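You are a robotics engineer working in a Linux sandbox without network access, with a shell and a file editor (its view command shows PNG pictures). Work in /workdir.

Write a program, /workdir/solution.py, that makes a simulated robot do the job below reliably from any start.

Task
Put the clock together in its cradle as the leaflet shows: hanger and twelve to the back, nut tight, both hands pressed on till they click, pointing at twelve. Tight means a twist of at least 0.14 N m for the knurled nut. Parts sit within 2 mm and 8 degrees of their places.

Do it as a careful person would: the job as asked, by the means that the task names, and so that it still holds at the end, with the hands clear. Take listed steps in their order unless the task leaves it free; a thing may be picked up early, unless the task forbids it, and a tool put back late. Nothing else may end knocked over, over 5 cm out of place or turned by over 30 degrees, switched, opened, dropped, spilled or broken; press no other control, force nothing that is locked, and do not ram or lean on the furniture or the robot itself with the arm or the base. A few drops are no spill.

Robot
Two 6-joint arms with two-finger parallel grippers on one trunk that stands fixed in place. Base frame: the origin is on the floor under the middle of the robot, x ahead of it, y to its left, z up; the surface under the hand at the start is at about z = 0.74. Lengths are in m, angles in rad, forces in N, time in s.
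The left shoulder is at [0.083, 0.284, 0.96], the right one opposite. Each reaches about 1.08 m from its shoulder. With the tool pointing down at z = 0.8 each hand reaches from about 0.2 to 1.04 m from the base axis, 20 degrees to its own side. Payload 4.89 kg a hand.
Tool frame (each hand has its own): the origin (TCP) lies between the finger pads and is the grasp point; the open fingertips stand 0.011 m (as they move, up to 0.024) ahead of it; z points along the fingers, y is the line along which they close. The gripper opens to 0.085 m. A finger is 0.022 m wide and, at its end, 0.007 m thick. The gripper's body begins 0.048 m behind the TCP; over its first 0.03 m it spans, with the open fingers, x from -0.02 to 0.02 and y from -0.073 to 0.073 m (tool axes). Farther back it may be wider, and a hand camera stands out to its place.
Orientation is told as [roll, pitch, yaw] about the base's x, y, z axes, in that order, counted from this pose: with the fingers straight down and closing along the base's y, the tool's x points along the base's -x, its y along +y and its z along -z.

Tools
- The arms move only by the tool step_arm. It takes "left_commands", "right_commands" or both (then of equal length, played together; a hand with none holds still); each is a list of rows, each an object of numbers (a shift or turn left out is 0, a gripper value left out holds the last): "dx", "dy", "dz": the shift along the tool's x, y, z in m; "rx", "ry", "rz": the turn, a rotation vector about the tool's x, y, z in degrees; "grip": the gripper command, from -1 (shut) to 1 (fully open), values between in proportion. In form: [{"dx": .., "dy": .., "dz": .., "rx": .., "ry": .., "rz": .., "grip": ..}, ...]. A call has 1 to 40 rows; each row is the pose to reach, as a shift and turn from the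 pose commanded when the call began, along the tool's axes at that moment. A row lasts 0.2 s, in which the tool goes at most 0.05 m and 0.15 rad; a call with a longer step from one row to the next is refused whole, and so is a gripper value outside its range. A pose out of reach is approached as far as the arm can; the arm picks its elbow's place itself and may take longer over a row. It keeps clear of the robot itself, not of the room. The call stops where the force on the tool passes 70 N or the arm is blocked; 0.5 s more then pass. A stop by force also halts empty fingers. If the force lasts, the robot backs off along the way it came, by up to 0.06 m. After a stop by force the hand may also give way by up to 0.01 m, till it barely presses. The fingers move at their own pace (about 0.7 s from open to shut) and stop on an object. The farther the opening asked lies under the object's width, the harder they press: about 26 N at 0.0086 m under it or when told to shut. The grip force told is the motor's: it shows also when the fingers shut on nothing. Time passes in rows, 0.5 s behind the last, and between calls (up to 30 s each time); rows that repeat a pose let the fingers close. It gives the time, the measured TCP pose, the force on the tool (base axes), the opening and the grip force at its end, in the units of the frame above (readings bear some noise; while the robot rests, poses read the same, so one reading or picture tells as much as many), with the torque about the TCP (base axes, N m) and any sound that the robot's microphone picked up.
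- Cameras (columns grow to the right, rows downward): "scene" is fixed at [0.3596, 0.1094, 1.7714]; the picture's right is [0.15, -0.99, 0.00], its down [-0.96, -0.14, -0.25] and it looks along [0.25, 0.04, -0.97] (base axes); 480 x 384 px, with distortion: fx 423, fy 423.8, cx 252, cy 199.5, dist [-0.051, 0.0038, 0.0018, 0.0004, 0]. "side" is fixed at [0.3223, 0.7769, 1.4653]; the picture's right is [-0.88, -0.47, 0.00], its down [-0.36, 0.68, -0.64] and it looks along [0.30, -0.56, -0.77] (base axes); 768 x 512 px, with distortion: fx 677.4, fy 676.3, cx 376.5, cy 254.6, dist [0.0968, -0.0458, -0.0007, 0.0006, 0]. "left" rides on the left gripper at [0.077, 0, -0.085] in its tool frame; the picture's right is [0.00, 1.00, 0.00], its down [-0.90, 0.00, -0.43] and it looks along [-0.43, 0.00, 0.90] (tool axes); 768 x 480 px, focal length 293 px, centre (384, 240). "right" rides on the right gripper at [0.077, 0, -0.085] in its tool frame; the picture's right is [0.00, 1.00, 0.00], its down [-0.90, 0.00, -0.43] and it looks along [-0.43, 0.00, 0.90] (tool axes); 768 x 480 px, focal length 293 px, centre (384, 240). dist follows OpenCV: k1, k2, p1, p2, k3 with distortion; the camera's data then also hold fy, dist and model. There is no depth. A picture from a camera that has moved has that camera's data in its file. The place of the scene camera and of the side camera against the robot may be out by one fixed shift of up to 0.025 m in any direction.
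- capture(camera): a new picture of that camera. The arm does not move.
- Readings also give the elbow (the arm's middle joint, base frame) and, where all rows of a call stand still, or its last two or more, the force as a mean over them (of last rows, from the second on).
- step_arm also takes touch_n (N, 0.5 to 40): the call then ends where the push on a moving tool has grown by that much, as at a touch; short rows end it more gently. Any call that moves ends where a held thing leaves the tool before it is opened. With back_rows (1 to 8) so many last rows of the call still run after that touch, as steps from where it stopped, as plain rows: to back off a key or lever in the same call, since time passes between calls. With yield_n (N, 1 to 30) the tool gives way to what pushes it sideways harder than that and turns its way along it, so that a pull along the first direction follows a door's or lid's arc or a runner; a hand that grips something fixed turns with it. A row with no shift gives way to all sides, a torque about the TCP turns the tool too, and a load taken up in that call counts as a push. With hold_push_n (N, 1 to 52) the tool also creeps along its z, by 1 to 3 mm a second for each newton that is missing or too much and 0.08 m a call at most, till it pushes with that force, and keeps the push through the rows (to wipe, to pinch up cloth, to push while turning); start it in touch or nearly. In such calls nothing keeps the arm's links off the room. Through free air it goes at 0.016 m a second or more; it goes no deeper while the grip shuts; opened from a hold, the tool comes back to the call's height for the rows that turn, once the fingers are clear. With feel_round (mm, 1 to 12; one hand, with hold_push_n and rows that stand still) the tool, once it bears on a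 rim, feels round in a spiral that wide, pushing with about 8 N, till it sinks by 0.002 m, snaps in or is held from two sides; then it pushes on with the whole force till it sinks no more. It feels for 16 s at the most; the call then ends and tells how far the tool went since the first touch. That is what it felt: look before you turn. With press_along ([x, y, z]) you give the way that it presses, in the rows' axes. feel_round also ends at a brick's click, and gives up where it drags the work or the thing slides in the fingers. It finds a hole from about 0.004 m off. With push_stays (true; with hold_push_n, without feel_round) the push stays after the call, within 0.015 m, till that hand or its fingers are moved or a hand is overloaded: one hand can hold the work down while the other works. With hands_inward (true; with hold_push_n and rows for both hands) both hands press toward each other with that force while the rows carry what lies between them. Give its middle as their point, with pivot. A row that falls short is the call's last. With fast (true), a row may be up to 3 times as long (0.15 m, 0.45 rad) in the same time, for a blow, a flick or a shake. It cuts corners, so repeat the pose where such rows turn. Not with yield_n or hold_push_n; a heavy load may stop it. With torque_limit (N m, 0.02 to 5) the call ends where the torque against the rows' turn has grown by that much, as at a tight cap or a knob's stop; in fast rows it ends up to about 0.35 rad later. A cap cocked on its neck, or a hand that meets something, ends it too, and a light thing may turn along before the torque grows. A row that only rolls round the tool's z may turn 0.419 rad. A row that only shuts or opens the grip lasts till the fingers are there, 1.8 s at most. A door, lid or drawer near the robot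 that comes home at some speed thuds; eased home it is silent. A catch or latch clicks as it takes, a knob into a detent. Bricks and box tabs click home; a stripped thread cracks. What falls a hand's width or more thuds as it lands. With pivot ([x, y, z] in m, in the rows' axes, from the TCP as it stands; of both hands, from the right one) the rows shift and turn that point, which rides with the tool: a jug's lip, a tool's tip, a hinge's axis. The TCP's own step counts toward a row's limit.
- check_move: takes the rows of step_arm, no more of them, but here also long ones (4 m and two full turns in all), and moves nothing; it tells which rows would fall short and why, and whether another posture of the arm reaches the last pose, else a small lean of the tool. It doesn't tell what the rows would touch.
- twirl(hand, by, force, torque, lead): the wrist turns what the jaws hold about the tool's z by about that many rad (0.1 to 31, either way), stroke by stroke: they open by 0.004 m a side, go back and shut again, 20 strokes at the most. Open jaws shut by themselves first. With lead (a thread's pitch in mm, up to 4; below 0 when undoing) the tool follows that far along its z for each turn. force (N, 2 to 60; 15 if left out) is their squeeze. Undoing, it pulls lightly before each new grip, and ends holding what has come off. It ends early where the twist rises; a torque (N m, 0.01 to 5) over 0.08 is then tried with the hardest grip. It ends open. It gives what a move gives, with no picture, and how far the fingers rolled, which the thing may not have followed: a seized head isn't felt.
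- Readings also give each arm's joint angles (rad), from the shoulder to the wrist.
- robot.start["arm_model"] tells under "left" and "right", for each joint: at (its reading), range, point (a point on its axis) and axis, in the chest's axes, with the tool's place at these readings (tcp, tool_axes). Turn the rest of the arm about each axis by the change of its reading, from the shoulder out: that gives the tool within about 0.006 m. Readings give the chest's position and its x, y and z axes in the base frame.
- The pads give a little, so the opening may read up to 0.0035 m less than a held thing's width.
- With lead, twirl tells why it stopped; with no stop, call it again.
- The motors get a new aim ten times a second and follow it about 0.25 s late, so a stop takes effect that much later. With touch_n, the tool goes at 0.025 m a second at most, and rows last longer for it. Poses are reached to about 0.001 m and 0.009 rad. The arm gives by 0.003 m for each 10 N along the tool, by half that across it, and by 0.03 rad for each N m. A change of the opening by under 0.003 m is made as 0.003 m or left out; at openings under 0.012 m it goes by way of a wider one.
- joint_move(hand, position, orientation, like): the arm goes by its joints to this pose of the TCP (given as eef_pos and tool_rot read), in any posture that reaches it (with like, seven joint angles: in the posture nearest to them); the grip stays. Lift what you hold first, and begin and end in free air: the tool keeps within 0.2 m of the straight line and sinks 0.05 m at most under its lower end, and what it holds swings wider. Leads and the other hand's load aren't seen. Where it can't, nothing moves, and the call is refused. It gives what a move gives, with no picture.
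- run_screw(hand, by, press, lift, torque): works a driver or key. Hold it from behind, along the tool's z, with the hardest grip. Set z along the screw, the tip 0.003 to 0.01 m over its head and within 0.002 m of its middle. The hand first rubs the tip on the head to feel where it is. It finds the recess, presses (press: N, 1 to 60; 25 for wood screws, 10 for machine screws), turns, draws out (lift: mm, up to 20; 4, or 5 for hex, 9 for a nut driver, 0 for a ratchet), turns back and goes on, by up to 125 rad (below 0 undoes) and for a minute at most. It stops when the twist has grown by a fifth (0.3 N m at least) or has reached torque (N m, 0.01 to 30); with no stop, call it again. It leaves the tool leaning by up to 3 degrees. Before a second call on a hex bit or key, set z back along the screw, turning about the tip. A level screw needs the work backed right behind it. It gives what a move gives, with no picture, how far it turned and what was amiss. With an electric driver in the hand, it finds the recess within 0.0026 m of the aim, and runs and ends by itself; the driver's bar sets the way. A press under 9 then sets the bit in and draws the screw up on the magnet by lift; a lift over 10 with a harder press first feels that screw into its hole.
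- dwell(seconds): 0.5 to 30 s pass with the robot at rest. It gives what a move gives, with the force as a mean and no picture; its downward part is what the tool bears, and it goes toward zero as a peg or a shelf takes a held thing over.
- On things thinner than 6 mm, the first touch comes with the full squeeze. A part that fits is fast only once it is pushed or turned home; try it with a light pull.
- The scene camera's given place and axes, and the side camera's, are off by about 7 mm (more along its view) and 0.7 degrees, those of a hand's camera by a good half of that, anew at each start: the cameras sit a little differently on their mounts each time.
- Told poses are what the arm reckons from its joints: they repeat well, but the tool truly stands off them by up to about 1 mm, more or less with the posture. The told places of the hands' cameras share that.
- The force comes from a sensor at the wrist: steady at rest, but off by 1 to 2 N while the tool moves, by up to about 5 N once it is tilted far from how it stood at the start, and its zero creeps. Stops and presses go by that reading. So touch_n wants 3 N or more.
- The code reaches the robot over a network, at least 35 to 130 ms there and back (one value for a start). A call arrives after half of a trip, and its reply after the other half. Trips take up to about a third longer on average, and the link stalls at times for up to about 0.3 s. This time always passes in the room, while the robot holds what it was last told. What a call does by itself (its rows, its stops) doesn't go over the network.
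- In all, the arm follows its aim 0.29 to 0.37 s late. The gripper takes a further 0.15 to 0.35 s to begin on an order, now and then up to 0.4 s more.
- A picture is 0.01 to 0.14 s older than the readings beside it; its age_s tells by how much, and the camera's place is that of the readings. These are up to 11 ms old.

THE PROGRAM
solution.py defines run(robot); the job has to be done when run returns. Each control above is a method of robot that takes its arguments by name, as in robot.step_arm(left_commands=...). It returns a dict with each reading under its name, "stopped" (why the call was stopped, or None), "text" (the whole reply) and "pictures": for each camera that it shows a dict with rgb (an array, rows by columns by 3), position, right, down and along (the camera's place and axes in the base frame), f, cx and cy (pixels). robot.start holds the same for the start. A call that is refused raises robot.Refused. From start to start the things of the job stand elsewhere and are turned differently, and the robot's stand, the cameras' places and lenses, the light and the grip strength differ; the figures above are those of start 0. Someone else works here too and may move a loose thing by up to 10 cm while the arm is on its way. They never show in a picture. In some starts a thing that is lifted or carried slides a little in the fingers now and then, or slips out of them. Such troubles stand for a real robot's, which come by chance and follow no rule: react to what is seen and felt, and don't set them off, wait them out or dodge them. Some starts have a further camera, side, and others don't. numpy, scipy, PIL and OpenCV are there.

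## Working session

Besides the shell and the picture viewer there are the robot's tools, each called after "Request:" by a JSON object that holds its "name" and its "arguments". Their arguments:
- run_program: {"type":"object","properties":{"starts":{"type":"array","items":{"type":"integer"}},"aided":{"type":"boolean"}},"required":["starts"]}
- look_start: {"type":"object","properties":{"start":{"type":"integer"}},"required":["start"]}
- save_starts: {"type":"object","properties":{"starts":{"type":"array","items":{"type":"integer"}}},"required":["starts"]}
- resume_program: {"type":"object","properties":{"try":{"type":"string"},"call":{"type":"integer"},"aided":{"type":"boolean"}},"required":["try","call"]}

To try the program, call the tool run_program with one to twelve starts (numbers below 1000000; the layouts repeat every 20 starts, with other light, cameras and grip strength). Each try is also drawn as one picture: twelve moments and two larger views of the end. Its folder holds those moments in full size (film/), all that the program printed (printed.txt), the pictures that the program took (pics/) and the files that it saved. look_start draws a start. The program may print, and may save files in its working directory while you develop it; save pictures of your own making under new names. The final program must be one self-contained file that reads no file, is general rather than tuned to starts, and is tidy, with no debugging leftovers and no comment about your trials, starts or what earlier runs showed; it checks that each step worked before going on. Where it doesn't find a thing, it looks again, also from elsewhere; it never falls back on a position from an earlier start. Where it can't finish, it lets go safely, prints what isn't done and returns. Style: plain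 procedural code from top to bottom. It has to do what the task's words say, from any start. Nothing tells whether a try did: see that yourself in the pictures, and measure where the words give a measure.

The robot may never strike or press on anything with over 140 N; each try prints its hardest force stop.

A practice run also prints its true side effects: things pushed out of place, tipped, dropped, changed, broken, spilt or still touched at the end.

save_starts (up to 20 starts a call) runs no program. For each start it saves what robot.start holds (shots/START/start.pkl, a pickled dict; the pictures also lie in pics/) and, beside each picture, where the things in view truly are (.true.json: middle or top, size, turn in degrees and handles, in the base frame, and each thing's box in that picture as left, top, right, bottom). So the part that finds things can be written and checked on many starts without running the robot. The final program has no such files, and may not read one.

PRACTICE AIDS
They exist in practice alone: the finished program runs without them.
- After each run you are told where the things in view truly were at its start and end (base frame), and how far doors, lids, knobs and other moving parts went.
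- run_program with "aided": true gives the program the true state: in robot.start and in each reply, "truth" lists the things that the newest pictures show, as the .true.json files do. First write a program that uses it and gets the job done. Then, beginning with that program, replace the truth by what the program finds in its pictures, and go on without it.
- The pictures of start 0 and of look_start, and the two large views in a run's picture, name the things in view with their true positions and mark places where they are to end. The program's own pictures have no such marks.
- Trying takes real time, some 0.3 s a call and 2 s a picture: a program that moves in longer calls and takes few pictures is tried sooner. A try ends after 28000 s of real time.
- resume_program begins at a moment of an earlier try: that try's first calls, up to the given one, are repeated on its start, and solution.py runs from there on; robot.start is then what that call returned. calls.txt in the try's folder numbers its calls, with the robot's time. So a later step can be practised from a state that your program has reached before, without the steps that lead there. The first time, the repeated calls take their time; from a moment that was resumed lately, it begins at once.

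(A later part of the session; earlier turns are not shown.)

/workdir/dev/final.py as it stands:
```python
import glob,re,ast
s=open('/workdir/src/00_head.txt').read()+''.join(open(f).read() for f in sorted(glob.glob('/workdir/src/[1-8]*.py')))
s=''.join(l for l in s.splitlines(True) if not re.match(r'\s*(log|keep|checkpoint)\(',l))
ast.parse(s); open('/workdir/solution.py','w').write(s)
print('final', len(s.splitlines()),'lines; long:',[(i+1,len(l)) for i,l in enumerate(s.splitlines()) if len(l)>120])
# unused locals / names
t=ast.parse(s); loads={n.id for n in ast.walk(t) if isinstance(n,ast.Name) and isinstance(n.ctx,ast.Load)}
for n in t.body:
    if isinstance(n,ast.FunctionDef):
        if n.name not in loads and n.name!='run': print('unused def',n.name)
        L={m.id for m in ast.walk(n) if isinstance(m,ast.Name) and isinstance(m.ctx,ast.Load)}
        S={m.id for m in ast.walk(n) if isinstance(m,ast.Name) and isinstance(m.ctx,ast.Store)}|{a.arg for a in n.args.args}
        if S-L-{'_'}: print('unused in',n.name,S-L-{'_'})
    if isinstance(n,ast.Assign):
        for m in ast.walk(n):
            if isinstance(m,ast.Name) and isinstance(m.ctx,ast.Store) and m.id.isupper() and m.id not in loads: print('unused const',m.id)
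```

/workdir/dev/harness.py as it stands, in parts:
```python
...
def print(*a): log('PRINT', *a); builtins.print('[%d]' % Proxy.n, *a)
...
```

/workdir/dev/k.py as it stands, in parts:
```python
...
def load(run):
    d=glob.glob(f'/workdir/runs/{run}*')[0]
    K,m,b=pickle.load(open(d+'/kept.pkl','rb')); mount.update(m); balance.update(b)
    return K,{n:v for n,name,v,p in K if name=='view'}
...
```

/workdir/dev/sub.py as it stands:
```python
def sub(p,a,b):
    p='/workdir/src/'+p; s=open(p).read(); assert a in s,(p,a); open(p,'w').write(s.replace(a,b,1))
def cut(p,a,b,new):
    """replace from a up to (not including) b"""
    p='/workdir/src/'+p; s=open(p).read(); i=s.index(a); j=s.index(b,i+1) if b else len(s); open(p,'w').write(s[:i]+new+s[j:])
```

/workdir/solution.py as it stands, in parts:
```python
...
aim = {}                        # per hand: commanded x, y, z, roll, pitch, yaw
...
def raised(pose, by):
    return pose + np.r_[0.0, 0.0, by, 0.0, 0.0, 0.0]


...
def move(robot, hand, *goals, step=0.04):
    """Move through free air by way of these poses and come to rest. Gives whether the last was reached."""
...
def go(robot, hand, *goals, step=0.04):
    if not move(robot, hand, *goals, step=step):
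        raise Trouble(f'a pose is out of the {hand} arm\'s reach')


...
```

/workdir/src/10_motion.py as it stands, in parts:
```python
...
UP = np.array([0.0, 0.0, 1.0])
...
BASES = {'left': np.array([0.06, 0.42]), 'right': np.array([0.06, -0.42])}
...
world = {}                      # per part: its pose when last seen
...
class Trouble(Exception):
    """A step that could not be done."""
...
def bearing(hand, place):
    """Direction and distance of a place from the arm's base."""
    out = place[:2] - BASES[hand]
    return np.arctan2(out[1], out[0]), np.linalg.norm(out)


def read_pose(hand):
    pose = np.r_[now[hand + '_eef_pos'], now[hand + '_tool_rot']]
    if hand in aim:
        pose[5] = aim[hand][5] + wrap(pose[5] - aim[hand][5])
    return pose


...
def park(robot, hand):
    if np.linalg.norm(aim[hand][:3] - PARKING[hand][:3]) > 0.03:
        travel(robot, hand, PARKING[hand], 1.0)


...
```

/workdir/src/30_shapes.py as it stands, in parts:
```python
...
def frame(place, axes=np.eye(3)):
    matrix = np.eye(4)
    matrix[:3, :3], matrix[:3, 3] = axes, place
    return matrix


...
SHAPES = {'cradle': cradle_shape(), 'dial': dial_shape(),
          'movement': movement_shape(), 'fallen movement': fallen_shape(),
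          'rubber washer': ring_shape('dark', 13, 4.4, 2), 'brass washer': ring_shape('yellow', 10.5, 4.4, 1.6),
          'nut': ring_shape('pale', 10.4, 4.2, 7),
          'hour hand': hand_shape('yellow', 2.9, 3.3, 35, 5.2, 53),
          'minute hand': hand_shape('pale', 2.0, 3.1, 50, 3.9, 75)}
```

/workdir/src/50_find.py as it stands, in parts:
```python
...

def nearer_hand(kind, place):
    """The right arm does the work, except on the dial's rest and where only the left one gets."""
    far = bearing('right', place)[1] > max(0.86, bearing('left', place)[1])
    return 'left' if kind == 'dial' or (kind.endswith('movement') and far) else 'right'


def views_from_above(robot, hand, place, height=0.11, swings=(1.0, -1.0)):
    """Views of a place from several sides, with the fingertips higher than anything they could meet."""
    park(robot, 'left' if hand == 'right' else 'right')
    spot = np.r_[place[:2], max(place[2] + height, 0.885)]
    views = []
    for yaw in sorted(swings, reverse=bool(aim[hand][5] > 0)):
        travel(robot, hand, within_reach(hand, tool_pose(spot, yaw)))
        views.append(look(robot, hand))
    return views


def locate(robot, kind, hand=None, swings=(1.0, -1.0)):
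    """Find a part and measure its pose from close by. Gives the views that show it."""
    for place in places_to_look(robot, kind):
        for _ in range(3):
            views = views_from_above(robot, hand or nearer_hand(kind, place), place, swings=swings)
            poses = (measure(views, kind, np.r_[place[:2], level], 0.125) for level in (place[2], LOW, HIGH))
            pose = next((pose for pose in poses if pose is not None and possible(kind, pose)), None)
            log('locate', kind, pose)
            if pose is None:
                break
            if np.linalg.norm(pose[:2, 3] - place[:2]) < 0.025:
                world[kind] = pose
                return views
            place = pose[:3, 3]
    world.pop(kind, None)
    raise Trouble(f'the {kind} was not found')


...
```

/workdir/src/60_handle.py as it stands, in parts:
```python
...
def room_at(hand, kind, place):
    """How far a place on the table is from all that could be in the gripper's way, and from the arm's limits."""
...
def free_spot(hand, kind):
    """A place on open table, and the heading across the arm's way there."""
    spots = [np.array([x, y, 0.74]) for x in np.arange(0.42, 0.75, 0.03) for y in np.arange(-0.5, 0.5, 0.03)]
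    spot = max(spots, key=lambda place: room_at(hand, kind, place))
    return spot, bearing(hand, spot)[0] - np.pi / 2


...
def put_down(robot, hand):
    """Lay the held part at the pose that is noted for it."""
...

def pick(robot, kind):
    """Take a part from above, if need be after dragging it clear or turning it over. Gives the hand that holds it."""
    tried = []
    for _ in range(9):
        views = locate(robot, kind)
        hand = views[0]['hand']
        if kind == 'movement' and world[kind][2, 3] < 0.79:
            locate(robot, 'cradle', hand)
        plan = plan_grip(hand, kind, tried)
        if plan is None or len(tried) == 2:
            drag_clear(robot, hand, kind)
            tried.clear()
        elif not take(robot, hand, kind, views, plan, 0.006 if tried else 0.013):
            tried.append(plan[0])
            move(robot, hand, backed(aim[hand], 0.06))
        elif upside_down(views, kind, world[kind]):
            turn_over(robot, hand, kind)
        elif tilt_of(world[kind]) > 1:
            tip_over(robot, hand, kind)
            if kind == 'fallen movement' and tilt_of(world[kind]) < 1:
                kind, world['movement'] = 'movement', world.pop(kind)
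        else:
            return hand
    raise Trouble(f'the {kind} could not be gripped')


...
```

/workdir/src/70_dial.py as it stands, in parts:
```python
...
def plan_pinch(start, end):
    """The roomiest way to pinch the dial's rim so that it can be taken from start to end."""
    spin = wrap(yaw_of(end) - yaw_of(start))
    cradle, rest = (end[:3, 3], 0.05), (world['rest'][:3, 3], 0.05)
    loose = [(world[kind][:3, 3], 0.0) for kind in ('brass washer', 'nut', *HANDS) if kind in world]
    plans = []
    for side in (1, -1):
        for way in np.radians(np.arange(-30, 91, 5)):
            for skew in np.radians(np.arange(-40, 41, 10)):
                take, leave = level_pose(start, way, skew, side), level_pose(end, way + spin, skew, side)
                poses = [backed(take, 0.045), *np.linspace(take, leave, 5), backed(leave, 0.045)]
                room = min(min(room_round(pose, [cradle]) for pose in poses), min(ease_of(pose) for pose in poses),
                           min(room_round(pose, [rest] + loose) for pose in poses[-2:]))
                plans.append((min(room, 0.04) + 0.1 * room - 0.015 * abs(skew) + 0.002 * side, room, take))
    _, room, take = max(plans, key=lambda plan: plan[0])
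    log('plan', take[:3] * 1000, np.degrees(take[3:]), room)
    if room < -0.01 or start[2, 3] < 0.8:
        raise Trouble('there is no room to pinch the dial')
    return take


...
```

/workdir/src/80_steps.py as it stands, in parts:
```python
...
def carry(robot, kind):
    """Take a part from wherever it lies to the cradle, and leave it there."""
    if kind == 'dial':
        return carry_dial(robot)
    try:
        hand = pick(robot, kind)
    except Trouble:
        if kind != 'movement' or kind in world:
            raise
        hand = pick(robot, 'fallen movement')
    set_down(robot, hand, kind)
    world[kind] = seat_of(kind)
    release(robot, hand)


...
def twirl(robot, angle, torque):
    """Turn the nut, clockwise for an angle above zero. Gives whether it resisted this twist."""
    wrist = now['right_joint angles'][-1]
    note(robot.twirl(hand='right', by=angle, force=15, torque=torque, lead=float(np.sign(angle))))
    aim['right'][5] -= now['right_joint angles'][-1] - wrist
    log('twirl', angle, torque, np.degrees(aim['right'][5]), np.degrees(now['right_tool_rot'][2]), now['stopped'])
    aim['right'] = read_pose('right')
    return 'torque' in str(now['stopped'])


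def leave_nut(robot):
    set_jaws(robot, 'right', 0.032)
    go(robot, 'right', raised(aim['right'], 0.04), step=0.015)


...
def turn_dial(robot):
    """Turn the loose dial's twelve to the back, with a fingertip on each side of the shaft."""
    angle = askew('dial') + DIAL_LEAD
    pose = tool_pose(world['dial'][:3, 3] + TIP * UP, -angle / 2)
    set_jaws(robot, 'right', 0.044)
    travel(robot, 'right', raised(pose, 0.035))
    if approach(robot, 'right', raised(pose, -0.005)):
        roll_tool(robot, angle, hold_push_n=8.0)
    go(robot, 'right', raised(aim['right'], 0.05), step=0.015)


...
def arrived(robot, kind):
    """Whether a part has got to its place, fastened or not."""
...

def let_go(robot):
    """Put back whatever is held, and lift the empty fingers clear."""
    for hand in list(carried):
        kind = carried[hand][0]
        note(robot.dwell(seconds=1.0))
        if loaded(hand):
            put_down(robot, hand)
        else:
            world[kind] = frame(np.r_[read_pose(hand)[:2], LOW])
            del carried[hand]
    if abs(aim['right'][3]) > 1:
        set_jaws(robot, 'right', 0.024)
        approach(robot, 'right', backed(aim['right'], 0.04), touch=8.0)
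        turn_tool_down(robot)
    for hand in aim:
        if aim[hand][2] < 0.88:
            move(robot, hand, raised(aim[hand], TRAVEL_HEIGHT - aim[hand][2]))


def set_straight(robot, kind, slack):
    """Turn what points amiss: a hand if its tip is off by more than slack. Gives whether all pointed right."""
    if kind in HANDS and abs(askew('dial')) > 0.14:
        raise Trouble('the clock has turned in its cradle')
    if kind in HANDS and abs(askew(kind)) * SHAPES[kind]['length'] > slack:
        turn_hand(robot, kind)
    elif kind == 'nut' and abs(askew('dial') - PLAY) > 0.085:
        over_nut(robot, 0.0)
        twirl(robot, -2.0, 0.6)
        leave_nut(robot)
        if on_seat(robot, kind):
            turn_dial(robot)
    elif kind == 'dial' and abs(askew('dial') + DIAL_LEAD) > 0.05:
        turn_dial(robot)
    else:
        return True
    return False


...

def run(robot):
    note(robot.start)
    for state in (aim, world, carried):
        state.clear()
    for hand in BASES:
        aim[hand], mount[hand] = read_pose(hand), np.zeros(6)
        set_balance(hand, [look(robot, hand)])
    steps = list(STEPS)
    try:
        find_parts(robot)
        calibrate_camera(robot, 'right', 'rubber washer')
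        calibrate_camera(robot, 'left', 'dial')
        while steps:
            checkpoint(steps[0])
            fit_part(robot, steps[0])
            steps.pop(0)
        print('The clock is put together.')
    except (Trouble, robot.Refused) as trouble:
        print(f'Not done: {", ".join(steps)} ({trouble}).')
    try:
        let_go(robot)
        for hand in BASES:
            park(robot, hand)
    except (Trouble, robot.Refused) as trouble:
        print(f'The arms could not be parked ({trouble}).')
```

```bash
cd /workdir && python3 - <<'E'
import json,glob,pickle
C=json.load(open('dev/cradles.json'))
for s in range(20):
    T={}
    for f in glob.glob(f'shots/{s}/pics/*.true.json'):
        d=json.load(open(f))
        L=d if isinstance(d,list) else d.get('things',d)
        for t in L:
            T[t['name']]=t
    st=pickle.load(open(f'shots/{s}/start.pkl','rb'))
    def p(n):
        for k,t in T.items():
            if n in k:
                v=t.get('centre') or t.get('top'); return '%.3f,%6.3f'%(v[0],v[1])
        return '-'
    print('%2d'%s, 'cradle %.3f,%6.3f'%tuple(C[str(s)]),'mov',p('movement'),'dial',p('rest'),'nut',p('nut'),'board',p('board'),'leaf',p('leaflet'))
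E
```

```text
 0 cradle 0.684, 0.175 mov 0.551, 0.167 dial 0.574, 0.388 nut 0.595,-0.194 board 0.619,-0.189 leaf 0.905, 0.298
 1 cradle 0.633, 0.119 mov 0.603, 0.015 dial 0.530, 0.257 nut 0.425,-0.277 board 0.555,-0.146 leaf 0.847, 0.188
 2 cradle 0.636, 0.173 mov 0.531, 0.123 dial 0.645, 0.463 nut 0.590,-0.277 board 0.624,-0.110 leaf -
 3 cradle 0.736, 0.066 mov 0.697,-0.079 dial 0.694, 0.279 nut 0.637,-0.281 board 0.767,-0.264 leaf -
 4 cradle 0.683,-0.031 mov 0.761, 0.035 dial 0.618, 0.271 nut 0.655,-0.451 board 0.654,-0.236 leaf 0.963,-0.035
 5 cradle 0.735, 0.020 mov 0.643,-0.145 dial 0.683, 0.277 nut 0.627,-0.447 board 0.780,-0.318 leaf -
 6 cradle 0.583, 0.017 mov 0.442,-0.104 dial 0.487, 0.212 nut 0.707,-0.367 board 0.729,-0.339 leaf 0.802, 0.056
 7 cradle 0.685, 0.015 mov 0.607, 0.099 dial 0.577, 0.266 nut 0.714,-0.336 board 0.574,-0.298 leaf -
 8 cradle 0.679, 0.167 mov 0.581, 0.056 dial 0.657, 0.432 nut 0.751,-0.363 board 0.629,-0.167 leaf 0.950, 0.189
 9 cradle 0.641,-0.032 mov 0.598,-0.171 dial 0.555, 0.225 nut 0.638,-0.484 board 0.598,-0.400 leaf 0.870, 0.066
10 cradle 0.687,-0.030 mov 0.722,-0.145 dial 0.641, 0.192 nut 0.711,-0.550 board 0.571,-0.374 leaf -
11 cradle 0.741, 0.171 mov 0.801, 0.066 dial 0.662, 0.362 nut 0.628,-0.280 board - leaf -
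12 cradle 0.687, 0.119 mov 0.575, 0.113 dial 0.604, 0.343 nut 0.611,-0.322 board 0.578,-0.175 leaf 0.918, 0.037
13 cradle 0.735,-0.030 mov 0.831,-0.236 dial 0.756, 0.149 nut 0.621,-0.443 board 0.619,-0.270 leaf -
14 cradle 0.783, 0.073 mov 0.853,-0.009 dial - nut 0.711,-0.388 board 0.706,-0.227 leaf -
15 cradle 0.687, 0.114 mov 0.743, 0.030 dial 0.606, 0.312 nut 0.622,-0.355 board 0.613,-0.154 leaf 0.922, 0.004
16 cradle 0.688, 0.070 mov 0.742, 0.191 dial 0.604, 0.272 nut 0.524,-0.410 board 0.744,-0.167 leaf 0.921, 0.183
17 cradle 0.736, 0.067 mov 0.626, 0.181 dial 0.715, 0.297 nut 0.711,-0.382 board 0.691,-0.209 leaf 1.011, 0.139
18 cradle 0.635, 0.168 mov 0.521, 0.013 dial 0.527, 0.448 nut 0.409,-0.175 board 0.657,-0.201 leaf 0.817, 0.215
19 cradle 0.685, 0.167 mov 0.710, 0.079 dial - nut 0.576,-0.283 board 0.629,-0.103 leaf -
```

```bash
cd /workdir && cat dev/sub.py && cat > dev/e.py <<'E'
from sub import *
import re
p='/workdir/src/80_steps.py'
s=open(p).read()
s=s.replace("go(robot, 'right', raised(aim['right'], 0.04), step=0.015)","move(robot, 'right', raised(aim['right'], 0.04), step=0.015)")
s=s.replace("go(robot, 'right', raised(aim['right'], 0.05), step=0.015)","move(robot, 'right', raised(aim['right'], 0.05), step=0.015)")
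open(p,'w').write(s)
p='/workdir/src/70_dial.py'
s=open(p).read()
s=s.replace("room < -0.01 or","room < -0.02 or")
open(p,'w').write(s)
E
python3 dev/e.py && grep -n "move(robot, 'right', raised(aim" src/80_steps.py && python3 dev/final.py && cp solution.py dev/final_v3.py
```

```text
def sub(p,a,b):
    p='/workdir/src/'+p; s=open(p).read(); assert a in s,(p,a); open(p,'w').write(s.replace(a,b,1))
def cut(p,a,b,new):
    """replace from a up to (not including) b"""
    p='/workdir/src/'+p; s=open(p).read(); i=s.index(a); j=s.index(b,i+1) if b else len(s); open(p,'w').write(s[:i]+new+s[j:])
49:    move(robot, 'right', raised(aim['right'], 0.04), step=0.015)
70:    move(robot, 'right', raised(aim['right'], 0.04), step=0.015)
121:    move(robot, 'right', raised(aim['right'], 0.04), step=0.015)
132:    move(robot, 'right', raised(aim['right'], 0.05), step=0.015)
final 1551 lines; long: []
```

Request:
{"name": "run_program", "arguments": {"starts": [3300,3301,3302,3303,3304,3305,3306,3307,3308,3309,3310,3311]}}

```text
start 3300: the program ran to its end; ended at 785 s after 361 calls; force stops 0; side effects: none; picture: runs/073_start3300/film.png
truly, at the start (base frame, m): clock movement middle [0.55, 0.167, 0.763], turned -178.0 degrees; rubber washer middle [0.535, -0.165, 0.756], turned -67.0 degrees; poured clock face middle [0.574, 0.388, 0.818], turned -44.0 degrees; brass washer middle [0.557, -0.215, 0.756], turned -67.0 degrees; knurled nut middle [0.595, -0.194, 0.752], turned -148.0 degrees; hour hand middle [0.645, -0.146, 0.758], turned -67.0 degrees; minute hand middle [0.678, -0.197, 0.758], turned -67.0 degrees; dial rest middle [0.574, 0.388, 0.777], turned -72.0 degrees; clock parts board middle [0.619, -0.189, 0.747], turned -67.0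 degrees
truly, at the end (base frame, m): clock movement middle [0.696, 0.17, 0.825], turned -91.0 degrees; rubber washer middle [0.686, 0.17, 0.819], turned -105.0 degrees; poured clock face middle [0.685, 0.17, 0.823], turned -91.0 degrees; brass washer middle [0.685, 0.17, 0.827], turned -113.0 degrees; knurled nut middle [0.685, 0.17, 0.831], turned 160.0 degrees; hour hand middle [0.704, 0.17, 0.839], turned -92.0 degrees; minute hand middle [0.715, 0.169, 0.846], turned -92.0 degrees; dial rest middle [0.574, 0.388, 0.777], turned -72.0 degrees
The clock is put together.

start 3301: the program ran to its end; ended at 766 s after 343 calls; force stops 0; side effects: none; picture: runs/073_start3301/film.png
truly, at the start (base frame, m): clock movement middle [0.603, 0.015, 0.763], turned 23.0 degrees; rubber washer middle [0.492, -0.085, 0.756], turned -95.0 degrees; poured clock face middle [0.53, 0.257, 0.818], turned -86.0 degrees; brass washer middle [0.488, -0.14, 0.756], turned -95.0 degrees; knurled nut middle [0.425, -0.277, 0.744], turned -167.0 degrees; hour hand middle [0.598, -0.119, 0.758], turned -95.0 degrees; minute hand middle [0.604, -0.18, 0.758], turned -95.0 degrees; dial rest middle [0.53, 0.257, 0.777], turned -114.0 degrees; leaflet middle [0.847, 0.188, 0.873], turned -103.0 degrees; clock parts board middle [0.555, -0.146, 0.747], turned -95.0 degrees
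truly, at the end (base frame, m): clock movement middle [0.646, 0.12, 0.825], turned -92.0 degrees; rubber washer middle [0.636, 0.12, 0.819], turned -138.0 degrees; poured clock face middle [0.636, 0.12, 0.823], turned -91.0 degrees; brass washer middle [0.635, 0.12, 0.827], turned -139.0 degrees; knurled nut middle [0.635, 0.12, 0.831], turned 151.0 degrees; hour hand middle [0.654, 0.12, 0.839], turned -91.0 degrees; minute hand middle [0.665, 0.12, 0.846], turned -90.0 degrees
The clock is put together.

start 3302: the program ran to its end; ended at 790 s after 361 calls; force stops 0; side effects: none; picture: runs/073_start3302/film.png
truly, at the start (base frame, m): clock movement middle [0.531, 0.123, 0.763], turned -18.0 degrees; rubber washer middle [0.593, -0.028, 0.756], turned -120.0 degrees; poured clock face middle [0.645, 0.463, 0.818], turned -63.0 degrees; brass washer middle [0.565, -0.076, 0.756], turned -120.0 degrees; knurled nut middle [0.59, -0.277, 0.744], turned -137.0 degrees; hour hand middle [0.674, -0.104, 0.758], turned -120.0 degrees; minute hand middle [0.653, -0.162, 0.758], turned -120.0 degrees; dial rest middle [0.645, 0.463, 0.777], turned -91.0 degrees; clock parts board middle [0.624, -0.11, 0.747], turned -120.0 degrees
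truly, at the end (base frame, m): clock movement middle [0.646, 0.17, 0.825], turned -90.0 degrees; rubber washer middle [0.636, 0.17, 0.819], turned -160.0 degrees; poured clock face middle [0.635, 0.17, 0.823], turned -88.0 degrees; brass washer middle [0.635, 0.17, 0.827], turned -175.0 degrees; knurled nut middle [0.635, 0.17, 0.831], turned -176.0 degrees; hour hand middle [0.654, 0.171, 0.839], turned -86.0 degrees; minute hand middle [0.665, 0.17, 0.846], turned -90.0 degrees; dial rest middle [0.645, 0.463, 0.777], turned -91.0 degrees
The clock is put together.

start 3303: the program ran to its end; ended at 849 s after 381 calls; force stops 0; side effects: none; picture: runs/073_start3303/film.png
truly, at the start (base frame, m): clock movement middle [0.697, -0.079, 0.763], turned 176.0 degrees; rubber washer middle [0.699, -0.209, 0.756], turned -90.0 degrees; poured clock face middle [0.694, 0.279, 0.818], turned -91.0 degrees; brass washer middle [0.699, -0.264, 0.756], turned -90.0 degrees; knurled nut middle [0.637, -0.281, 0.744], turned -119.0 degrees; hour hand middle [0.808, -0.234, 0.758], turned -90.0 degrees; minute hand middle [0.818, -0.294, 0.758], turned -90.0 degrees; clock parts board middle [0.767, -0.264, 0.747], turned -90.0 degrees; dial rest middle [0.694, 0.279, 0.777], turned -119.0 degrees
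truly, at the end (base frame, m): clock movement middle [0.746, 0.07, 0.825], turned -92.0 degrees; rubber washer middle [0.735, 0.07, 0.819], turned -108.0 degrees; poured clock face middle [0.736, 0.07, 0.823], turned -91.0 degrees; brass washer middle [0.735, 0.07, 0.827], turned -116.0 degrees; knurled nut middle [0.735, 0.07, 0.831], turned -149.0 degrees; hour hand middle [0.754, 0.07, 0.839], turned -90.0 degrees; minute hand middle [0.765, 0.07, 0.846], turned -91.0 degrees
With the rubber washer: the rubber washer has slipped out.
The clock is put together.

start 3304: the program ran to its end; ended at 773 s after 352 calls; force stops 0; side effects: none; picture: runs/073_start3304/film.png
truly, at the start (base frame, m): clock movement middle [0.761, 0.035, 0.763], turned 16.0 degrees; rubber washer middle [0.571, -0.209, 0.756], turned -69.0 degrees; poured clock face middle [0.618, 0.271, 0.818], turned -77.0 degrees; brass washer middle [0.59, -0.261, 0.756], turned -69.0 degrees; knurled nut middle [0.655, -0.451, 0.744], turned -143.0 degrees; hour hand middle [0.681, -0.194, 0.758], turned -69.0 degrees; minute hand middle [0.713, -0.246, 0.758], turned -69.0 degrees; dial rest middle [0.618, 0.271, 0.777], turned -105.0 degrees; clock parts board middle [0.654, -0.236, 0.747], turned -69.0 degrees
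truly, at the end (base frame, m): clock movement middle [0.696, -0.03, 0.825], turned -88.0 degrees; rubber washer middle [0.685, -0.03, 0.819], turned -91.0 degrees; poured clock face middle [0.685, -0.03, 0.823], turned -87.0 degrees; brass washer middle [0.685, -0.03, 0.827], turned -100.0 degrees; knurled nut middle [0.685, -0.03, 0.831], turned -174.0 degrees; hour hand middle [0.703, -0.029, 0.839], turned -86.0 degrees; minute hand middle [0.715, -0.029, 0.846], turned -89.0 degrees
The minute hand did not sit right.
The clock is put together.

start 3305: the program ran to its end; ended at 780 s after 354 calls; force stops 0; side effects: none; picture: runs/073_start3305/film.png
truly, at the start (base frame, m): clock movement middle [0.643, -0.146, 0.763], turned -83.0 degrees; rubber washer middle [0.736, -0.243, 0.756], turned -111.0 degrees; poured clock face middle [0.683, 0.277, 0.818], turned -35.0 degrees; brass washer middle [0.717, -0.294, 0.756], turned -111.0 degrees; knurled nut middle [0.627, -0.447, 0.744], turned 2.0 degrees; hour hand middle [0.829, -0.305, 0.758], turned -111.0 degrees; minute hand middle [0.818, -0.365, 0.758], turned -111.0 degrees; clock parts board middle [0.78, -0.319, 0.747], turned -111.0 degrees; dial rest middle [0.683, 0.277, 0.777], turned -63.0 degrees
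truly, at the end (base frame, m): clock movement middle [0.746, -0.03, 0.825], turned -88.0 degrees; rubber washer middle [0.735, -0.031, 0.819], turned -127.0 degrees; poured clock face middle [0.735, -0.031, 0.823], turned -88.0 degrees; brass washer middle [0.734, -0.03, 0.827], turned -138.0 degrees; knurled nut middle [0.735, -0.03, 0.831], turned -30.0 degrees; hour hand middle [0.753, -0.03, 0.839], turned -91.0 degrees; minute hand middle [0.764, -0.03, 0.846], turned -89.0 degrees
The minute hand did not sit right.
The clock is put together.

start 3306: the program ran to its end; ended at 775 s after 344 calls; force stops 0; side effects: none; picture: runs/073_start3306/film.png
truly, at the start (base frame, m): clock movement middle [0.442, -0.104, 0.763], turned -172.0 degrees; rubber washer middle [0.658, -0.288, 0.756], turned -87.0 degrees; poured clock face middle [0.487, 0.212, 0.818], turned -77.0 degrees; brass washer middle [0.661, -0.342, 0.756], turned -87.0 degrees; knurled nut middle [0.707, -0.367, 0.752], turned 94.0 degrees; hour hand middle [0.768, -0.307, 0.758], turned -87.0 degrees; minute hand middle [0.782, -0.366, 0.758], turned -87.0 degrees; dial rest middle [0.487, 0.212, 0.777], turned -105.0 degrees; clock parts board middle [0.729, -0.339, 0.747], turned -87.0 degrees; leaflet middle [0.802, 0.056, 0.873], turned -84.0 degrees
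truly, at the end (base frame, m): clock movement middle [0.596, 0.02, 0.825], turned -89.0 degrees; rubber washer middle [0.585, 0.02, 0.819], turned -85.0 degrees; poured clock face middle [0.585, 0.02, 0.823], turned -89.0 degrees; brass washer middle [0.586, 0.02, 0.827], turned -105.0 degrees; knurled nut middle [0.585, 0.02, 0.831], turned 55.0 degrees; hour hand middle [0.604, 0.02, 0.839], turned -91.0 degrees; minute hand middle [0.615, 0.02, 0.846], turned -91.0 degrees
The clock is put together.

start 3307: the program ran to its end; ended at 755 s after 336 calls; force stops 0; side effects: none; picture: runs/073_start3307/film.png
truly, at the start (base frame, m): clock movement middle [0.607, 0.099, 0.763], turned 30.0 degrees; rubber washer middle [0.508, -0.24, 0.756], turned -92.0 degrees; poured clock face middle [0.577, 0.266, 0.818], turned -28.0 degrees; brass washer middle [0.506, -0.295, 0.756], turned -92.0 degrees; knurled nut middle [0.714, -0.336, 0.744], turned -38.0 degrees; hour hand middle [0.616, -0.269, 0.758], turned -92.0 degrees; minute hand middle [0.624, -0.33, 0.758], turned -92.0 degrees; clock parts board middle [0.574, -0.298, 0.747], turned -92.0 degrees; dial rest middle [0.577, 0.266, 0.777], turned -56.0 degrees; leaflet middle [0.896, 0.1, 0.873], turned -85.0 degrees
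truly, at the end (base frame, m): clock movement middle [0.696, 0.02, 0.825], turned -89.0 degrees; rubber washer middle [0.685, 0.02, 0.819], turned -123.0 degrees; poured clock face middle [0.685, 0.021, 0.823], turned -90.0 degrees; brass washer middle [0.685, 0.02, 0.827], turned -119.0 degrees; knurled nut middle [0.685, 0.02, 0.831], turned -75.0 degrees; hour hand middle [0.704, 0.02, 0.839], turned -89.0 degrees; minute hand middle [0.715, 0.02, 0.846], turned -91.0 degrees
The clock is put together.

start 3308: the program ran to its end; ended at 768 s after 343 calls; force stops 0; side effects: none; picture: runs/073_start3308/film.png
truly, at the start (base frame, m): clock movement middle [0.581, 0.056, 0.763], turned 30.0 degrees; rubber washer middle [0.555, -0.121, 0.756], turned -83.0 degrees; poured clock face middle [0.657, 0.432, 0.818], turned -60.0 degrees; brass washer middle [0.562, -0.175, 0.756], turned -83.0 degrees; knurled nut middle [0.751, -0.363, 0.744], turned 112.0 degrees; hour hand middle [0.666, -0.132, 0.758], turned -83.0 degrees; minute hand middle [0.684, -0.19, 0.758], turned -83.0 degrees; clock parts board middle [0.629, -0.167, 0.747], turned -83.0 degrees; dial rest middle [0.657, 0.432, 0.777], turned -88.0 degrees; leaflet middle [0.95, 0.189, 0.873], turned -74.0 degrees
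truly, at the end (base frame, m): clock movement middle [0.696, 0.17, 0.825], turned -89.0 degrees; rubber washer middle [0.686, 0.17, 0.819], turned -123.0 degrees; poured clock face middle [0.686, 0.17, 0.823], turned -89.0 degrees; brass washer middle [0.685, 0.17, 0.827], turned -118.0 degrees; knurled nut middle [0.685, 0.17, 0.831], turned 74.0 degrees; hour hand middle [0.704, 0.17, 0.839], turned -90.0 degrees; minute hand middle [0.715, 0.171, 0.846], turned -89.0 degrees; dial rest middle [0.657, 0.432, 0.777], turned -88.0 degrees
The clock is put together.

start 3309: the program ran to its end; ended at 770 s after 345 calls; force stops 0; side effects: none; picture: runs/073_start3309/film.png
truly, at the start (base frame, m): clock movement middle [0.598, -0.171, 0.763], turned -150.0 degrees; rubber washer middle [0.517, -0.369, 0.756], turned -72.0 degrees; poured clock face middle [0.555, 0.225, 0.818], turned -36.0 degrees; brass washer middle [0.534, -0.421, 0.756], turned -72.0 degrees; knurled nut middle [0.638, -0.484, 0.748], turned 105.0 degrees; hour hand middle [0.628, -0.359, 0.758], turned -72.0 degrees; minute hand middle [0.657, -0.412, 0.758], turned -72.0 degrees; clock parts board middle [0.598, -0.4, 0.747], turned -72.0 degrees
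truly, at the end (base frame, m): clock movement middle [0.646, -0.03, 0.825], turned -89.0 degrees; rubber washer middle [0.635, -0.03, 0.819], turned -116.0 degrees; poured clock face middle [0.635, -0.03, 0.823], turned -89.0 degrees; brass washer middle [0.635, -0.03, 0.827], turned -90.0 degrees; knurled nut middle [0.635, -0.03, 0.831], turned 157.0 degrees; hour hand middle [0.654, -0.03, 0.839], turned -91.0 degrees; minute hand middle [0.665, -0.03, 0.846], turned -90.0 degrees; clock parts board middle [0.599, -0.4, 0.747], turned -72.0 degrees
The clock is put together.

start 3310: the program ran to its end; ended at 808 s after 369 calls; force stops 0; side effects: none; picture: runs/073_start3310/film.png
truly, at the start (base frame, m): clock movement middle [0.722, -0.145, 0.763], turned 135.0 degrees; rubber washer middle [0.503, -0.319, 0.756], turned -90.0 degrees; poured clock face middle [0.641, 0.192, 0.818], turned -59.0 degrees; brass washer middle [0.503, -0.374, 0.756], turned -90.0 degrees; knurled nut middle [0.711, -0.55, 0.744], turned -9.0 degrees; hour hand middle [0.611, -0.345, 0.758], turned -90.0 degrees; minute hand middle [0.622, -0.405, 0.758], turned -90.0 degrees; clock parts board middle [0.571, -0.374, 0.747], turned -90.0 degrees; dial rest middle [0.641, 0.192, 0.777], turned -87.0 degrees
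truly, at the end (base frame, m): clock movement middle [0.696, -0.03, 0.825], turned -88.0 degrees; rubber washer middle [0.685, -0.03, 0.819], turned -104.0 degrees; poured clock face middle [0.686, -0.03, 0.823], turned -89.0 degrees; knurled nut middle [0.685, -0.03, 0.831], turned -36.0 degrees; hour hand middle [0.704, -0.03, 0.839], turned -91.0 degrees; minute hand middle [0.715, -0.03, 0.846], turned -90.0 degrees; clock parts board middle [0.571, -0.374, 0.747], turned -90.0 degrees
The hour hand did not sit right.
The clock is put together.

start 3311: the program ran to its end; ended at 933 s after 409 calls; force stops 0; side effects: none; picture: runs/073_start3311/film.png
truly, at the start (base frame, m): clock movement middle [0.801, 0.066, 0.763], turned 6.0 degrees; rubber washer middle [0.777, -0.1, 0.756], turned -96.0 degrees; poured clock face middle [0.662, 0.362, 0.818], turned -89.0 degrees; brass washer middle [0.771, -0.154, 0.756], turned -96.0 degrees; knurled nut middle [0.628, -0.28, 0.744], turned 147.0 degrees; hour hand middle [0.882, -0.136, 0.758], turned -96.0 degrees; minute hand middle [0.887, -0.197, 0.758], turned -96.0 degrees; dial rest middle [0.662, 0.362, 0.777], turned -117.0 degrees; clock parts board middle [0.839, -0.162, 0.747], turned -96.0 degrees
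truly, at the end (base frame, m): clock movement middle [0.746, 0.17, 0.825], turned -92.0 degrees; rubber washer middle [0.735, 0.169, 0.819], turned -139.0 degrees; poured clock face middle [0.735, 0.171, 0.823], turned -95.0 degrees; brass washer middle [0.735, 0.17, 0.827], turned -141.0 degrees; knurled nut middle [0.735, 0.17, 0.831], turned 102.0 degrees; hour hand middle [0.754, 0.169, 0.839], turned -93.0 degrees; minute hand middle [0.765, 0.168, 0.846], turned -93.0 degrees
With the movement: the left arm stopped: stopped in row 4 (left hand): the held thing left the tool; the commanded pose is now the measured one.
The clock is put together.
```

```bash
cd /workdir && rm -rf runs/073*/pics; cat dev/scan.sh; cat dev/build.sh
```

```text
#!/bin/bash
# scan.sh RUN : hidden events in a dev batch; removes the pictures
cd /workdir
for d in runs/$1_start*; do echo "== ${d#*start} dial $(grep '\] dial \[' $d/log.txt | grep -o 'yaw [-0-9.]*' | cut -c5- | tr '\n' ' ') rubber squeezes $(grep -c squeeze $d/log.txt) low looks $(grep -c 'low look' $d/log.txt) pushes $(grep -c pushed $d/log.txt)"
grep "heard" $d/trace.txt | grep -v "heard: snap$\|heard: pop$" | cut -c1-170
grep "'hold_push_n': \(26\|34\)" $d/trace.txt | cut -c1-150
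grep "'hold_push_n': 18" $d/trace.txt | grep " w[0-6]\." | cut -c1-150
grep "REFUSED\|drag" $d/log.txt | cut -c1-150
rm -rf $d/pics; done
#!/bin/bash
# build.sh [main.py] : dev build
cd /workdir; (cat src/[1-8]*.py $1; cat dev/harness.py) > solution.py; python3 -m py_compile solution.py && echo built
```

View /workdir/runs/073_start3310/film.png

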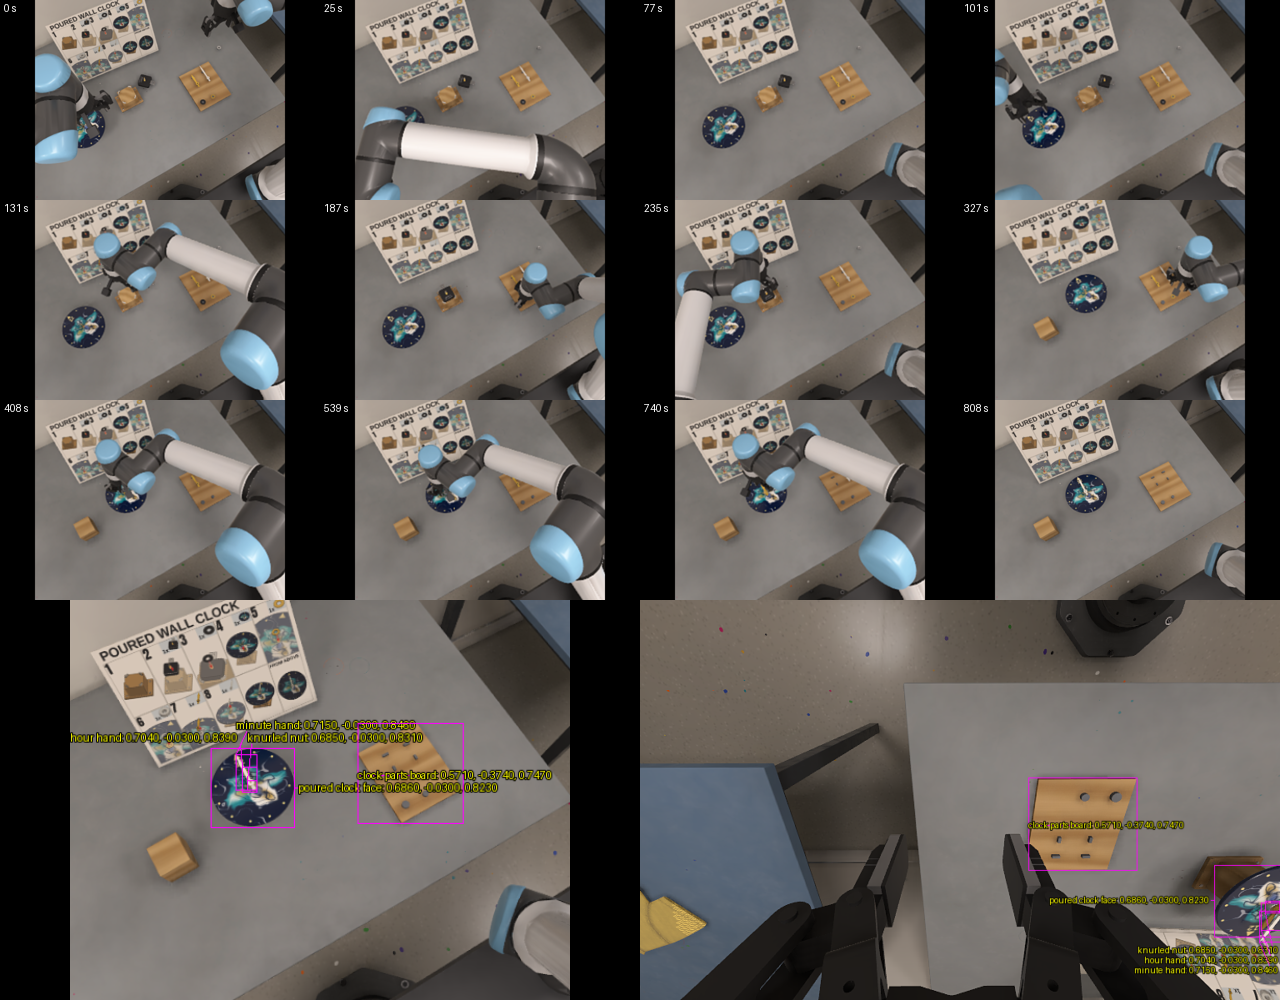

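```bash
cd /workdir && cp -r src dev/src_v3 && cat > dev/e.py <<'E'
from sub import *
import re
p='/workdir/src/80_steps.py'
s=open(p).read()
i=s.index("def let_go("); j=s.index("def set_straight(")
k=s.index("def run(robot)")
head,letgo,mid,tail=s[:i],s[i:j],s[j:k],s[k:]
def conv(t):
    t=t.replace("'right_joint angles'","hand + '_joint angles'").replace("now['right_tool_rot']","now[hand + '_tool_rot']").replace("'right'","hand")
    for f in 'over_nut twirl leave_nut tighten_nut lift_off tap_down press_hand roll_tool turn_hand turn_dial on_seat arrived set_straight'.split():
        t=re.sub(r'(?<![.\w])'+f+r'\(robot',f+'(robot, hand',t)
    return t
head,mid=conv(head),conv(mid)
letgo=letgo.replace('''    for hand in aim:
        if aim[hand][2] < 0.88:
''','''    for hand in aim:
        if hand != worker():
            park(robot, hand)
        elif aim[hand][2] < 0.88:
''')
mid=mid.replace('''            if not (attempt and arrived(robot, hand, kind)):
                carry(robot, kind)
''','''            if not (attempt and arrived(robot, worker(), kind)):
                carry(robot, kind)
            hand = worker()
''')
open(p,'w').write(head+letgo+mid+tail)
cut('50_find.py','def nearer_hand','def views_from_above','''def worker():
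    """The arm that works on the clock: the right one, unless the cradle stands beyond it."""
    return 'left' if 'cradle' in world and bearing('right', world['cradle'][:3, 3])[1] > 0.917 else 'right'


def hand_for(kind, place):
    """The arm that sees to a part: the left one for the dial, the nearer one if the worker would have to stretch."""
    if kind == 'dial':
        return 'left'
    if bearing(worker(), place)[1] > (0.86 if kind.endswith('movement') else 0.9):
        return min(BASES, key=lambda hand: bearing(hand, place)[1])
    return worker()


''')
sub('50_find.py','nearer_hand(kind, place), place','hand_for(kind, place), place')
sub('60_handle.py','''    """A place on open table, and the heading across the arm's way there."""''','''    """A place on open table that this arm and the worker get to, and the heading across this arm's way there."""''')
sub('60_handle.py','key=lambda place: room_at(hand, kind, place))\n    return spot','key=lambda place: min(room_at(hand, kind, place), room_at(worker(), kind, place)))\n    return spot')
sub('60_handle.py','''        else:
            return hand
    raise Trouble(f'the {kind} could not''','''        elif hand == worker() or (hand, kind) == ('left', 'movement'):
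            return hand
        else:
            pass_on(robot, hand, kind)
    raise Trouble(f'the {kind} could not''')
sub('60_handle.py','''def pick(robot, kind):
    """Take a part from above, if need be after dragging it clear or turning it over. Gives the hand that holds it."""''','''def pass_on(robot, hand, kind):
    """Leave the held part on open table for the other arm."""
    world[kind] = frame(free_spot(hand, kind)[0] + SHAPES[kind]['height'] * UP, world[kind][:3, :3])
    put_down(robot, hand)


def pick(robot, kind):
    """Take a part, if need be after dragging it clear, turning it over or passing it on. Gives the hand that has it."""''')
E
python3 dev/e.py && diff dev/src_v3/80_steps.py src/80_steps.py | grep '^>' ; python3 dev/final.py; cat dev/harness.py; grep -n "def set_balance" -A14 src/*.py
```

```text
> def over_nut(robot, hand, rise):
>     if aim[hand][2] > pose[2] + 0.01:
>         set_jaws(robot, hand, 0.032)
>         travel(robot, hand, raised(pose, 0.03))
>     go(robot, hand, pose, step=0.01)
> def twirl(robot, hand, angle, torque):
>     wrist = now[hand + '_joint angles'][-1]
>     note(robot.twirl(hand=hand, by=angle, force=15, torque=torque, lead=float(np.sign(angle))))
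>     aim[hand][5] -= now[hand + '_joint angles'][-1] - wrist
>     log('twirl', angle, torque, np.degrees(aim[hand][5]), np.degrees(now[hand + '_tool_rot'][2]), now['stopped'])
>     aim[hand] = read_pose(hand)
> def leave_nut(robot, hand):
>     set_jaws(robot, hand, 0.032)
>     move(robot, hand, raised(aim[hand], 0.04), step=0.015)
> def tighten_nut(robot, hand):
>         over_nut(robot, hand, 0.0 if turns else 0.002)
>         if twirl(robot, hand, 2 * np.pi, TIGHT):
>             over_nut(robot, hand, 0.0)
>             twirl(robot, hand, 1.0, FIRM)
>             return leave_nut(robot, hand)
>     leave_nut(robot, hand)
> def lift_off(robot, hand):
>     move(robot, hand, raised(read_pose(hand), 0.001))
>     set_jaws(robot, hand, 0.02)
>     move(robot, hand, raised(aim[hand], 0.04), step=0.015)
> def tap_down(robot, hand, kind):
>         set_jaws(robot, hand, 0.012)
>         travel(robot, hand, raised(pose, 0.035))
>         touched = approach(robot, hand, pose, touch=8.0)
>         log('tap', touched, (read_pose(hand) - pose) * 1000)
>         lift_off(robot, hand)
> def press_hand(robot, hand, kind):
>     set_jaws(robot, hand, 0.008)
>     travel(robot, hand, raised(pose, 0.015))
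>     approach(robot, hand, raised(pose, -0.002))
>             push(robot, hand, force)
>     lift_off(robot, hand)
> def roll_tool(robot, hand, angle, **options):
>     goal = aim[hand] + [0, 0, 0, 0, 0, angle]
>     play(robot, hand, path(aim[hand], goal, 0.01) + [goal] * 2, **options)
>     aim[hand] = read_pose(hand)
> def turn_hand(robot, hand, kind):
>     set_jaws(robot, hand, 0.024)
>     travel(robot, hand, raised(pose, 0.02))
>     if not approach(robot, hand, pose) and shut_on(robot, hand, kind):
>         roll_tool(robot, hand, askew(kind), torque_limit=0.15)
>     set_jaws(robot, hand, 0.024)
>     move(robot, hand, raised(aim[hand], 0.04), step=0.015)
> def turn_dial(robot, hand):
>     set_jaws(robot, hand, 0.044)
>     travel(robot, hand, raised(pose, 0.035))
>     if approach(robot, hand, raised(pose, -0.005)):
>         roll_tool(robot, hand, angle, hold_push_n=8.0)
>     move(robot, hand, raised(aim[hand], 0.05), step=0.015)
> def on_seat(robot, hand, kind, rise=0.0):
>     set_jaws(robot, hand, 0.05)
>     views = views_from_above(robot, hand, seat[:3, 3], height, (1.0, 0.0, -1.0))
> def arrived(robot, hand, kind):
>         tap_down(robot, hand, kind)
>     return any(on_seat(robot, hand, kind, rise) for rise in {0.0, STAND_OFF.get(kind, 0.0)})
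>         if hand != worker():
>             park(robot, hand)
>         elif aim[hand][2] < 0.88:
> def set_straight(robot, hand, kind, slack):
>         turn_hand(robot, hand, kind)
>         over_nut(robot, hand, 0.0)
>         twirl(robot, hand, -2.0, 0.6)
>         leave_nut(robot, hand)
>         if on_seat(robot, hand, kind):
>             turn_dial(robot, hand)
>         turn_dial(robot, hand)
>             if not (attempt and arrived(robot, worker(), kind)):
>             hand = worker()
>                 tap_down(robot, hand, kind)
>                 tighten_nut(robot, hand)
>                 press_hand(robot, hand, kind)
>             if on_seat(robot, hand, kind) and set_straight(robot, hand, kind, 0.003 + 0.0002 * attempt):
final 1570 lines; long: []


# ---- development harness
import pickle, time as _time, os, builtins
np.set_printoptions(precision=1, suppress=True, linewidth=220)
KEPT = []; ROBOT = []; LOG = open('log.txt', 'w'); T0 = _time.time()
NAMES = {'clock movement': 'movement', 'poured clock face': 'dial', 'knurled nut': 'nut'}
def _fmt(a):
    if isinstance(a, np.ndarray) and a.shape == (4, 4):
        return '%s yaw %.1f tilt %.1f' % (a[:3, 3] * 1000, np.degrees(yaw_of(a)), np.degrees(tilt_of(a)))
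    if isinstance(a, (float, np.floating)): return '%.3f' % a
    return str(a)
def log(*a): builtins.print('[%d]' % Proxy.n, *map(_fmt, a), file=LOG, flush=True)
def print(*a): log('PRINT', *a); builtins.print('[%d]' % Proxy.n, *a)
def keep(name, view, pose=None):
    KEPT.append((Proxy.n, name, {k: v for k, v in view.items() if k in ('hand', 'rgb', 'f', 'centre', 'opening', 'place', 'axes', 'truth')}, pose))
    t = view.get('truth', {}).get(name.replace(' in hand', ''))
    if t and pose is not None:
        log('      truth', name, np.array(t['centre']) * 1000, 'yaw', (t['yaw'] + 270) % 360 - 180, 'tilt', t['tilt'], 'z', t['foot_top_z'])
class Proxy:
    n = 0; truth = {}
    def __init__(s, r): s.r = r; s.start = r.start; s.Refused = r.Refused; s.f = open('trace.txt', 'w')
    def __getattr__(s, name):
        def call(**k):
            try: o = getattr(s.r, name)(**k)
            except s.r.Refused as e:
                log('REFUSED', name, str(e)[:300]); raise
            Proxy.n += 1
            if name == 'capture':
                t = o.get('truth') or []
                if isinstance(t, dict): t = t.get('things', [])
                Proxy.truth = {NAMES.get(x['name'], x['name']): x for x in t}
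            if name not in ('capture', 'check_move'):
                h = k.get('hand') or ('left' if 'left_commands' in k else 'right')
                line = '%d %s %s t%.0f p%s r%s F%s w%.1f g%.0f %s' % (Proxy.n, name, h[0], o['time'], np.array(o[h + '_eef_pos']) * 1000, np.degrees(o[h + '_tool_rot']), np.array(o[h + '_wrist_force']), o[h + '_width'] * 1000, o[h + '_grip_force'], {a: b for a, b in k.items() if 'commands' not in a and a not in ('hand', 'like')} or '')
                extra = [l for l in o['text'].split('\n') if not l.startswith(('left', 'right', 'time', 'chest', 'truth')) and 'joints allow' not in l]
                s.f.write(line + ' | ' + ' '.join(extra) + '\n'); s.f.flush()
                if (o['stopped'] and 'as much as was asked' not in o['text']) or 'heard' in o['text'] or 'feel_round' in k or VERBOSE: log('   ', line, '|', ' '.join(extra)[:400])
            return o
        return call
VERBOSE = False
STATE = ('aim', 'mount', 'balance', 'world', 'now', 'carried')
def checkpoint(name, **more):
    d = {k: {a: b for a, b in globals()[k].items() if a not in ('pictures', 'truth')} for k in STATE}
    pickle.dump((Proxy.n, d, more), open('cp_%s.pkl' % name.replace(' ', '_'), 'wb')); log('==== checkpoint', name, 'robot t', now.get('time'), 'real', _time.time() - T0)
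def restore(path):
    Proxy.n, d, more = pickle.load(open(path, 'rb'))
    for k in STATE: globals()[k].update(d.get(k, {}))
    now.update(ROBOT[0].start)
    for h in aim: aim[h] = read_pose(h)
    return more
if 'main' not in globals(): main = run
def run(robot):
    ROBOT.append(robot)
    try: main(Proxy(robot))
    finally:
        log('end, real', _time.time() - T0)
        pickle.dump((KEPT, mount, balance), open('kept.pkl', 'wb'))
_look = look
def look(robot, hand):
    v = _look(robot, hand); v['truth'] = Proxy.truth; keep('view', v); return v
src/20_camera.py:29:def set_balance(hand, views):
src/20_camera.py-30-    """Most of what a survey shows is grey table."""
src/20_camera.py-31-    pixels = np.concatenate([v['rgb'][20:280:4, 100:-100:4].reshape(-1, 3) for v in views]).astype(float) + 1
src/20_camera.py-32-    grey = np.median(pixels / pixels.mean(1, keepdims=True), 0)
src/20_camera.py-33-    balance[hand] = (1 / 255 / grey).astype(np.float32)
src/20_camera.py-34-
src/20_camera.py-35-
src/20_camera.py-36-def clear_of_gripper(view):
src/20_camera.py-37-    """Mask of the picture's pixels that show neither the fingers nor the gripper's body."""
src/20_camera.py-38-    if 'clear' not in view:
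src/20_camera.py-39-        mask = np.full(view['rgb'].shape[:2], 255, np.uint8)
src/20_camera.py-40-        half = view['opening'] / 2
src/20_camera.py-41-        tip = TIP - 0.013 * max(0.0, (half - 0.02) / 0.0225) ** 2
src/20_camera.py-42-        margin = 0.0007 if mount[view['hand']].any() else 0.005
src/20_camera.py-43-        finger = [(0.011, half - margin, tip + margin), (0.011, half + 0.008 + margin, tip + margin),
```

```bash
cd /workdir && cat > dev/lefty.py <<'E'


def worker():
    return 'left' if 'cradle' in world else 'right'
E
dev/build.sh dev/lefty.py
```

```text
built
```

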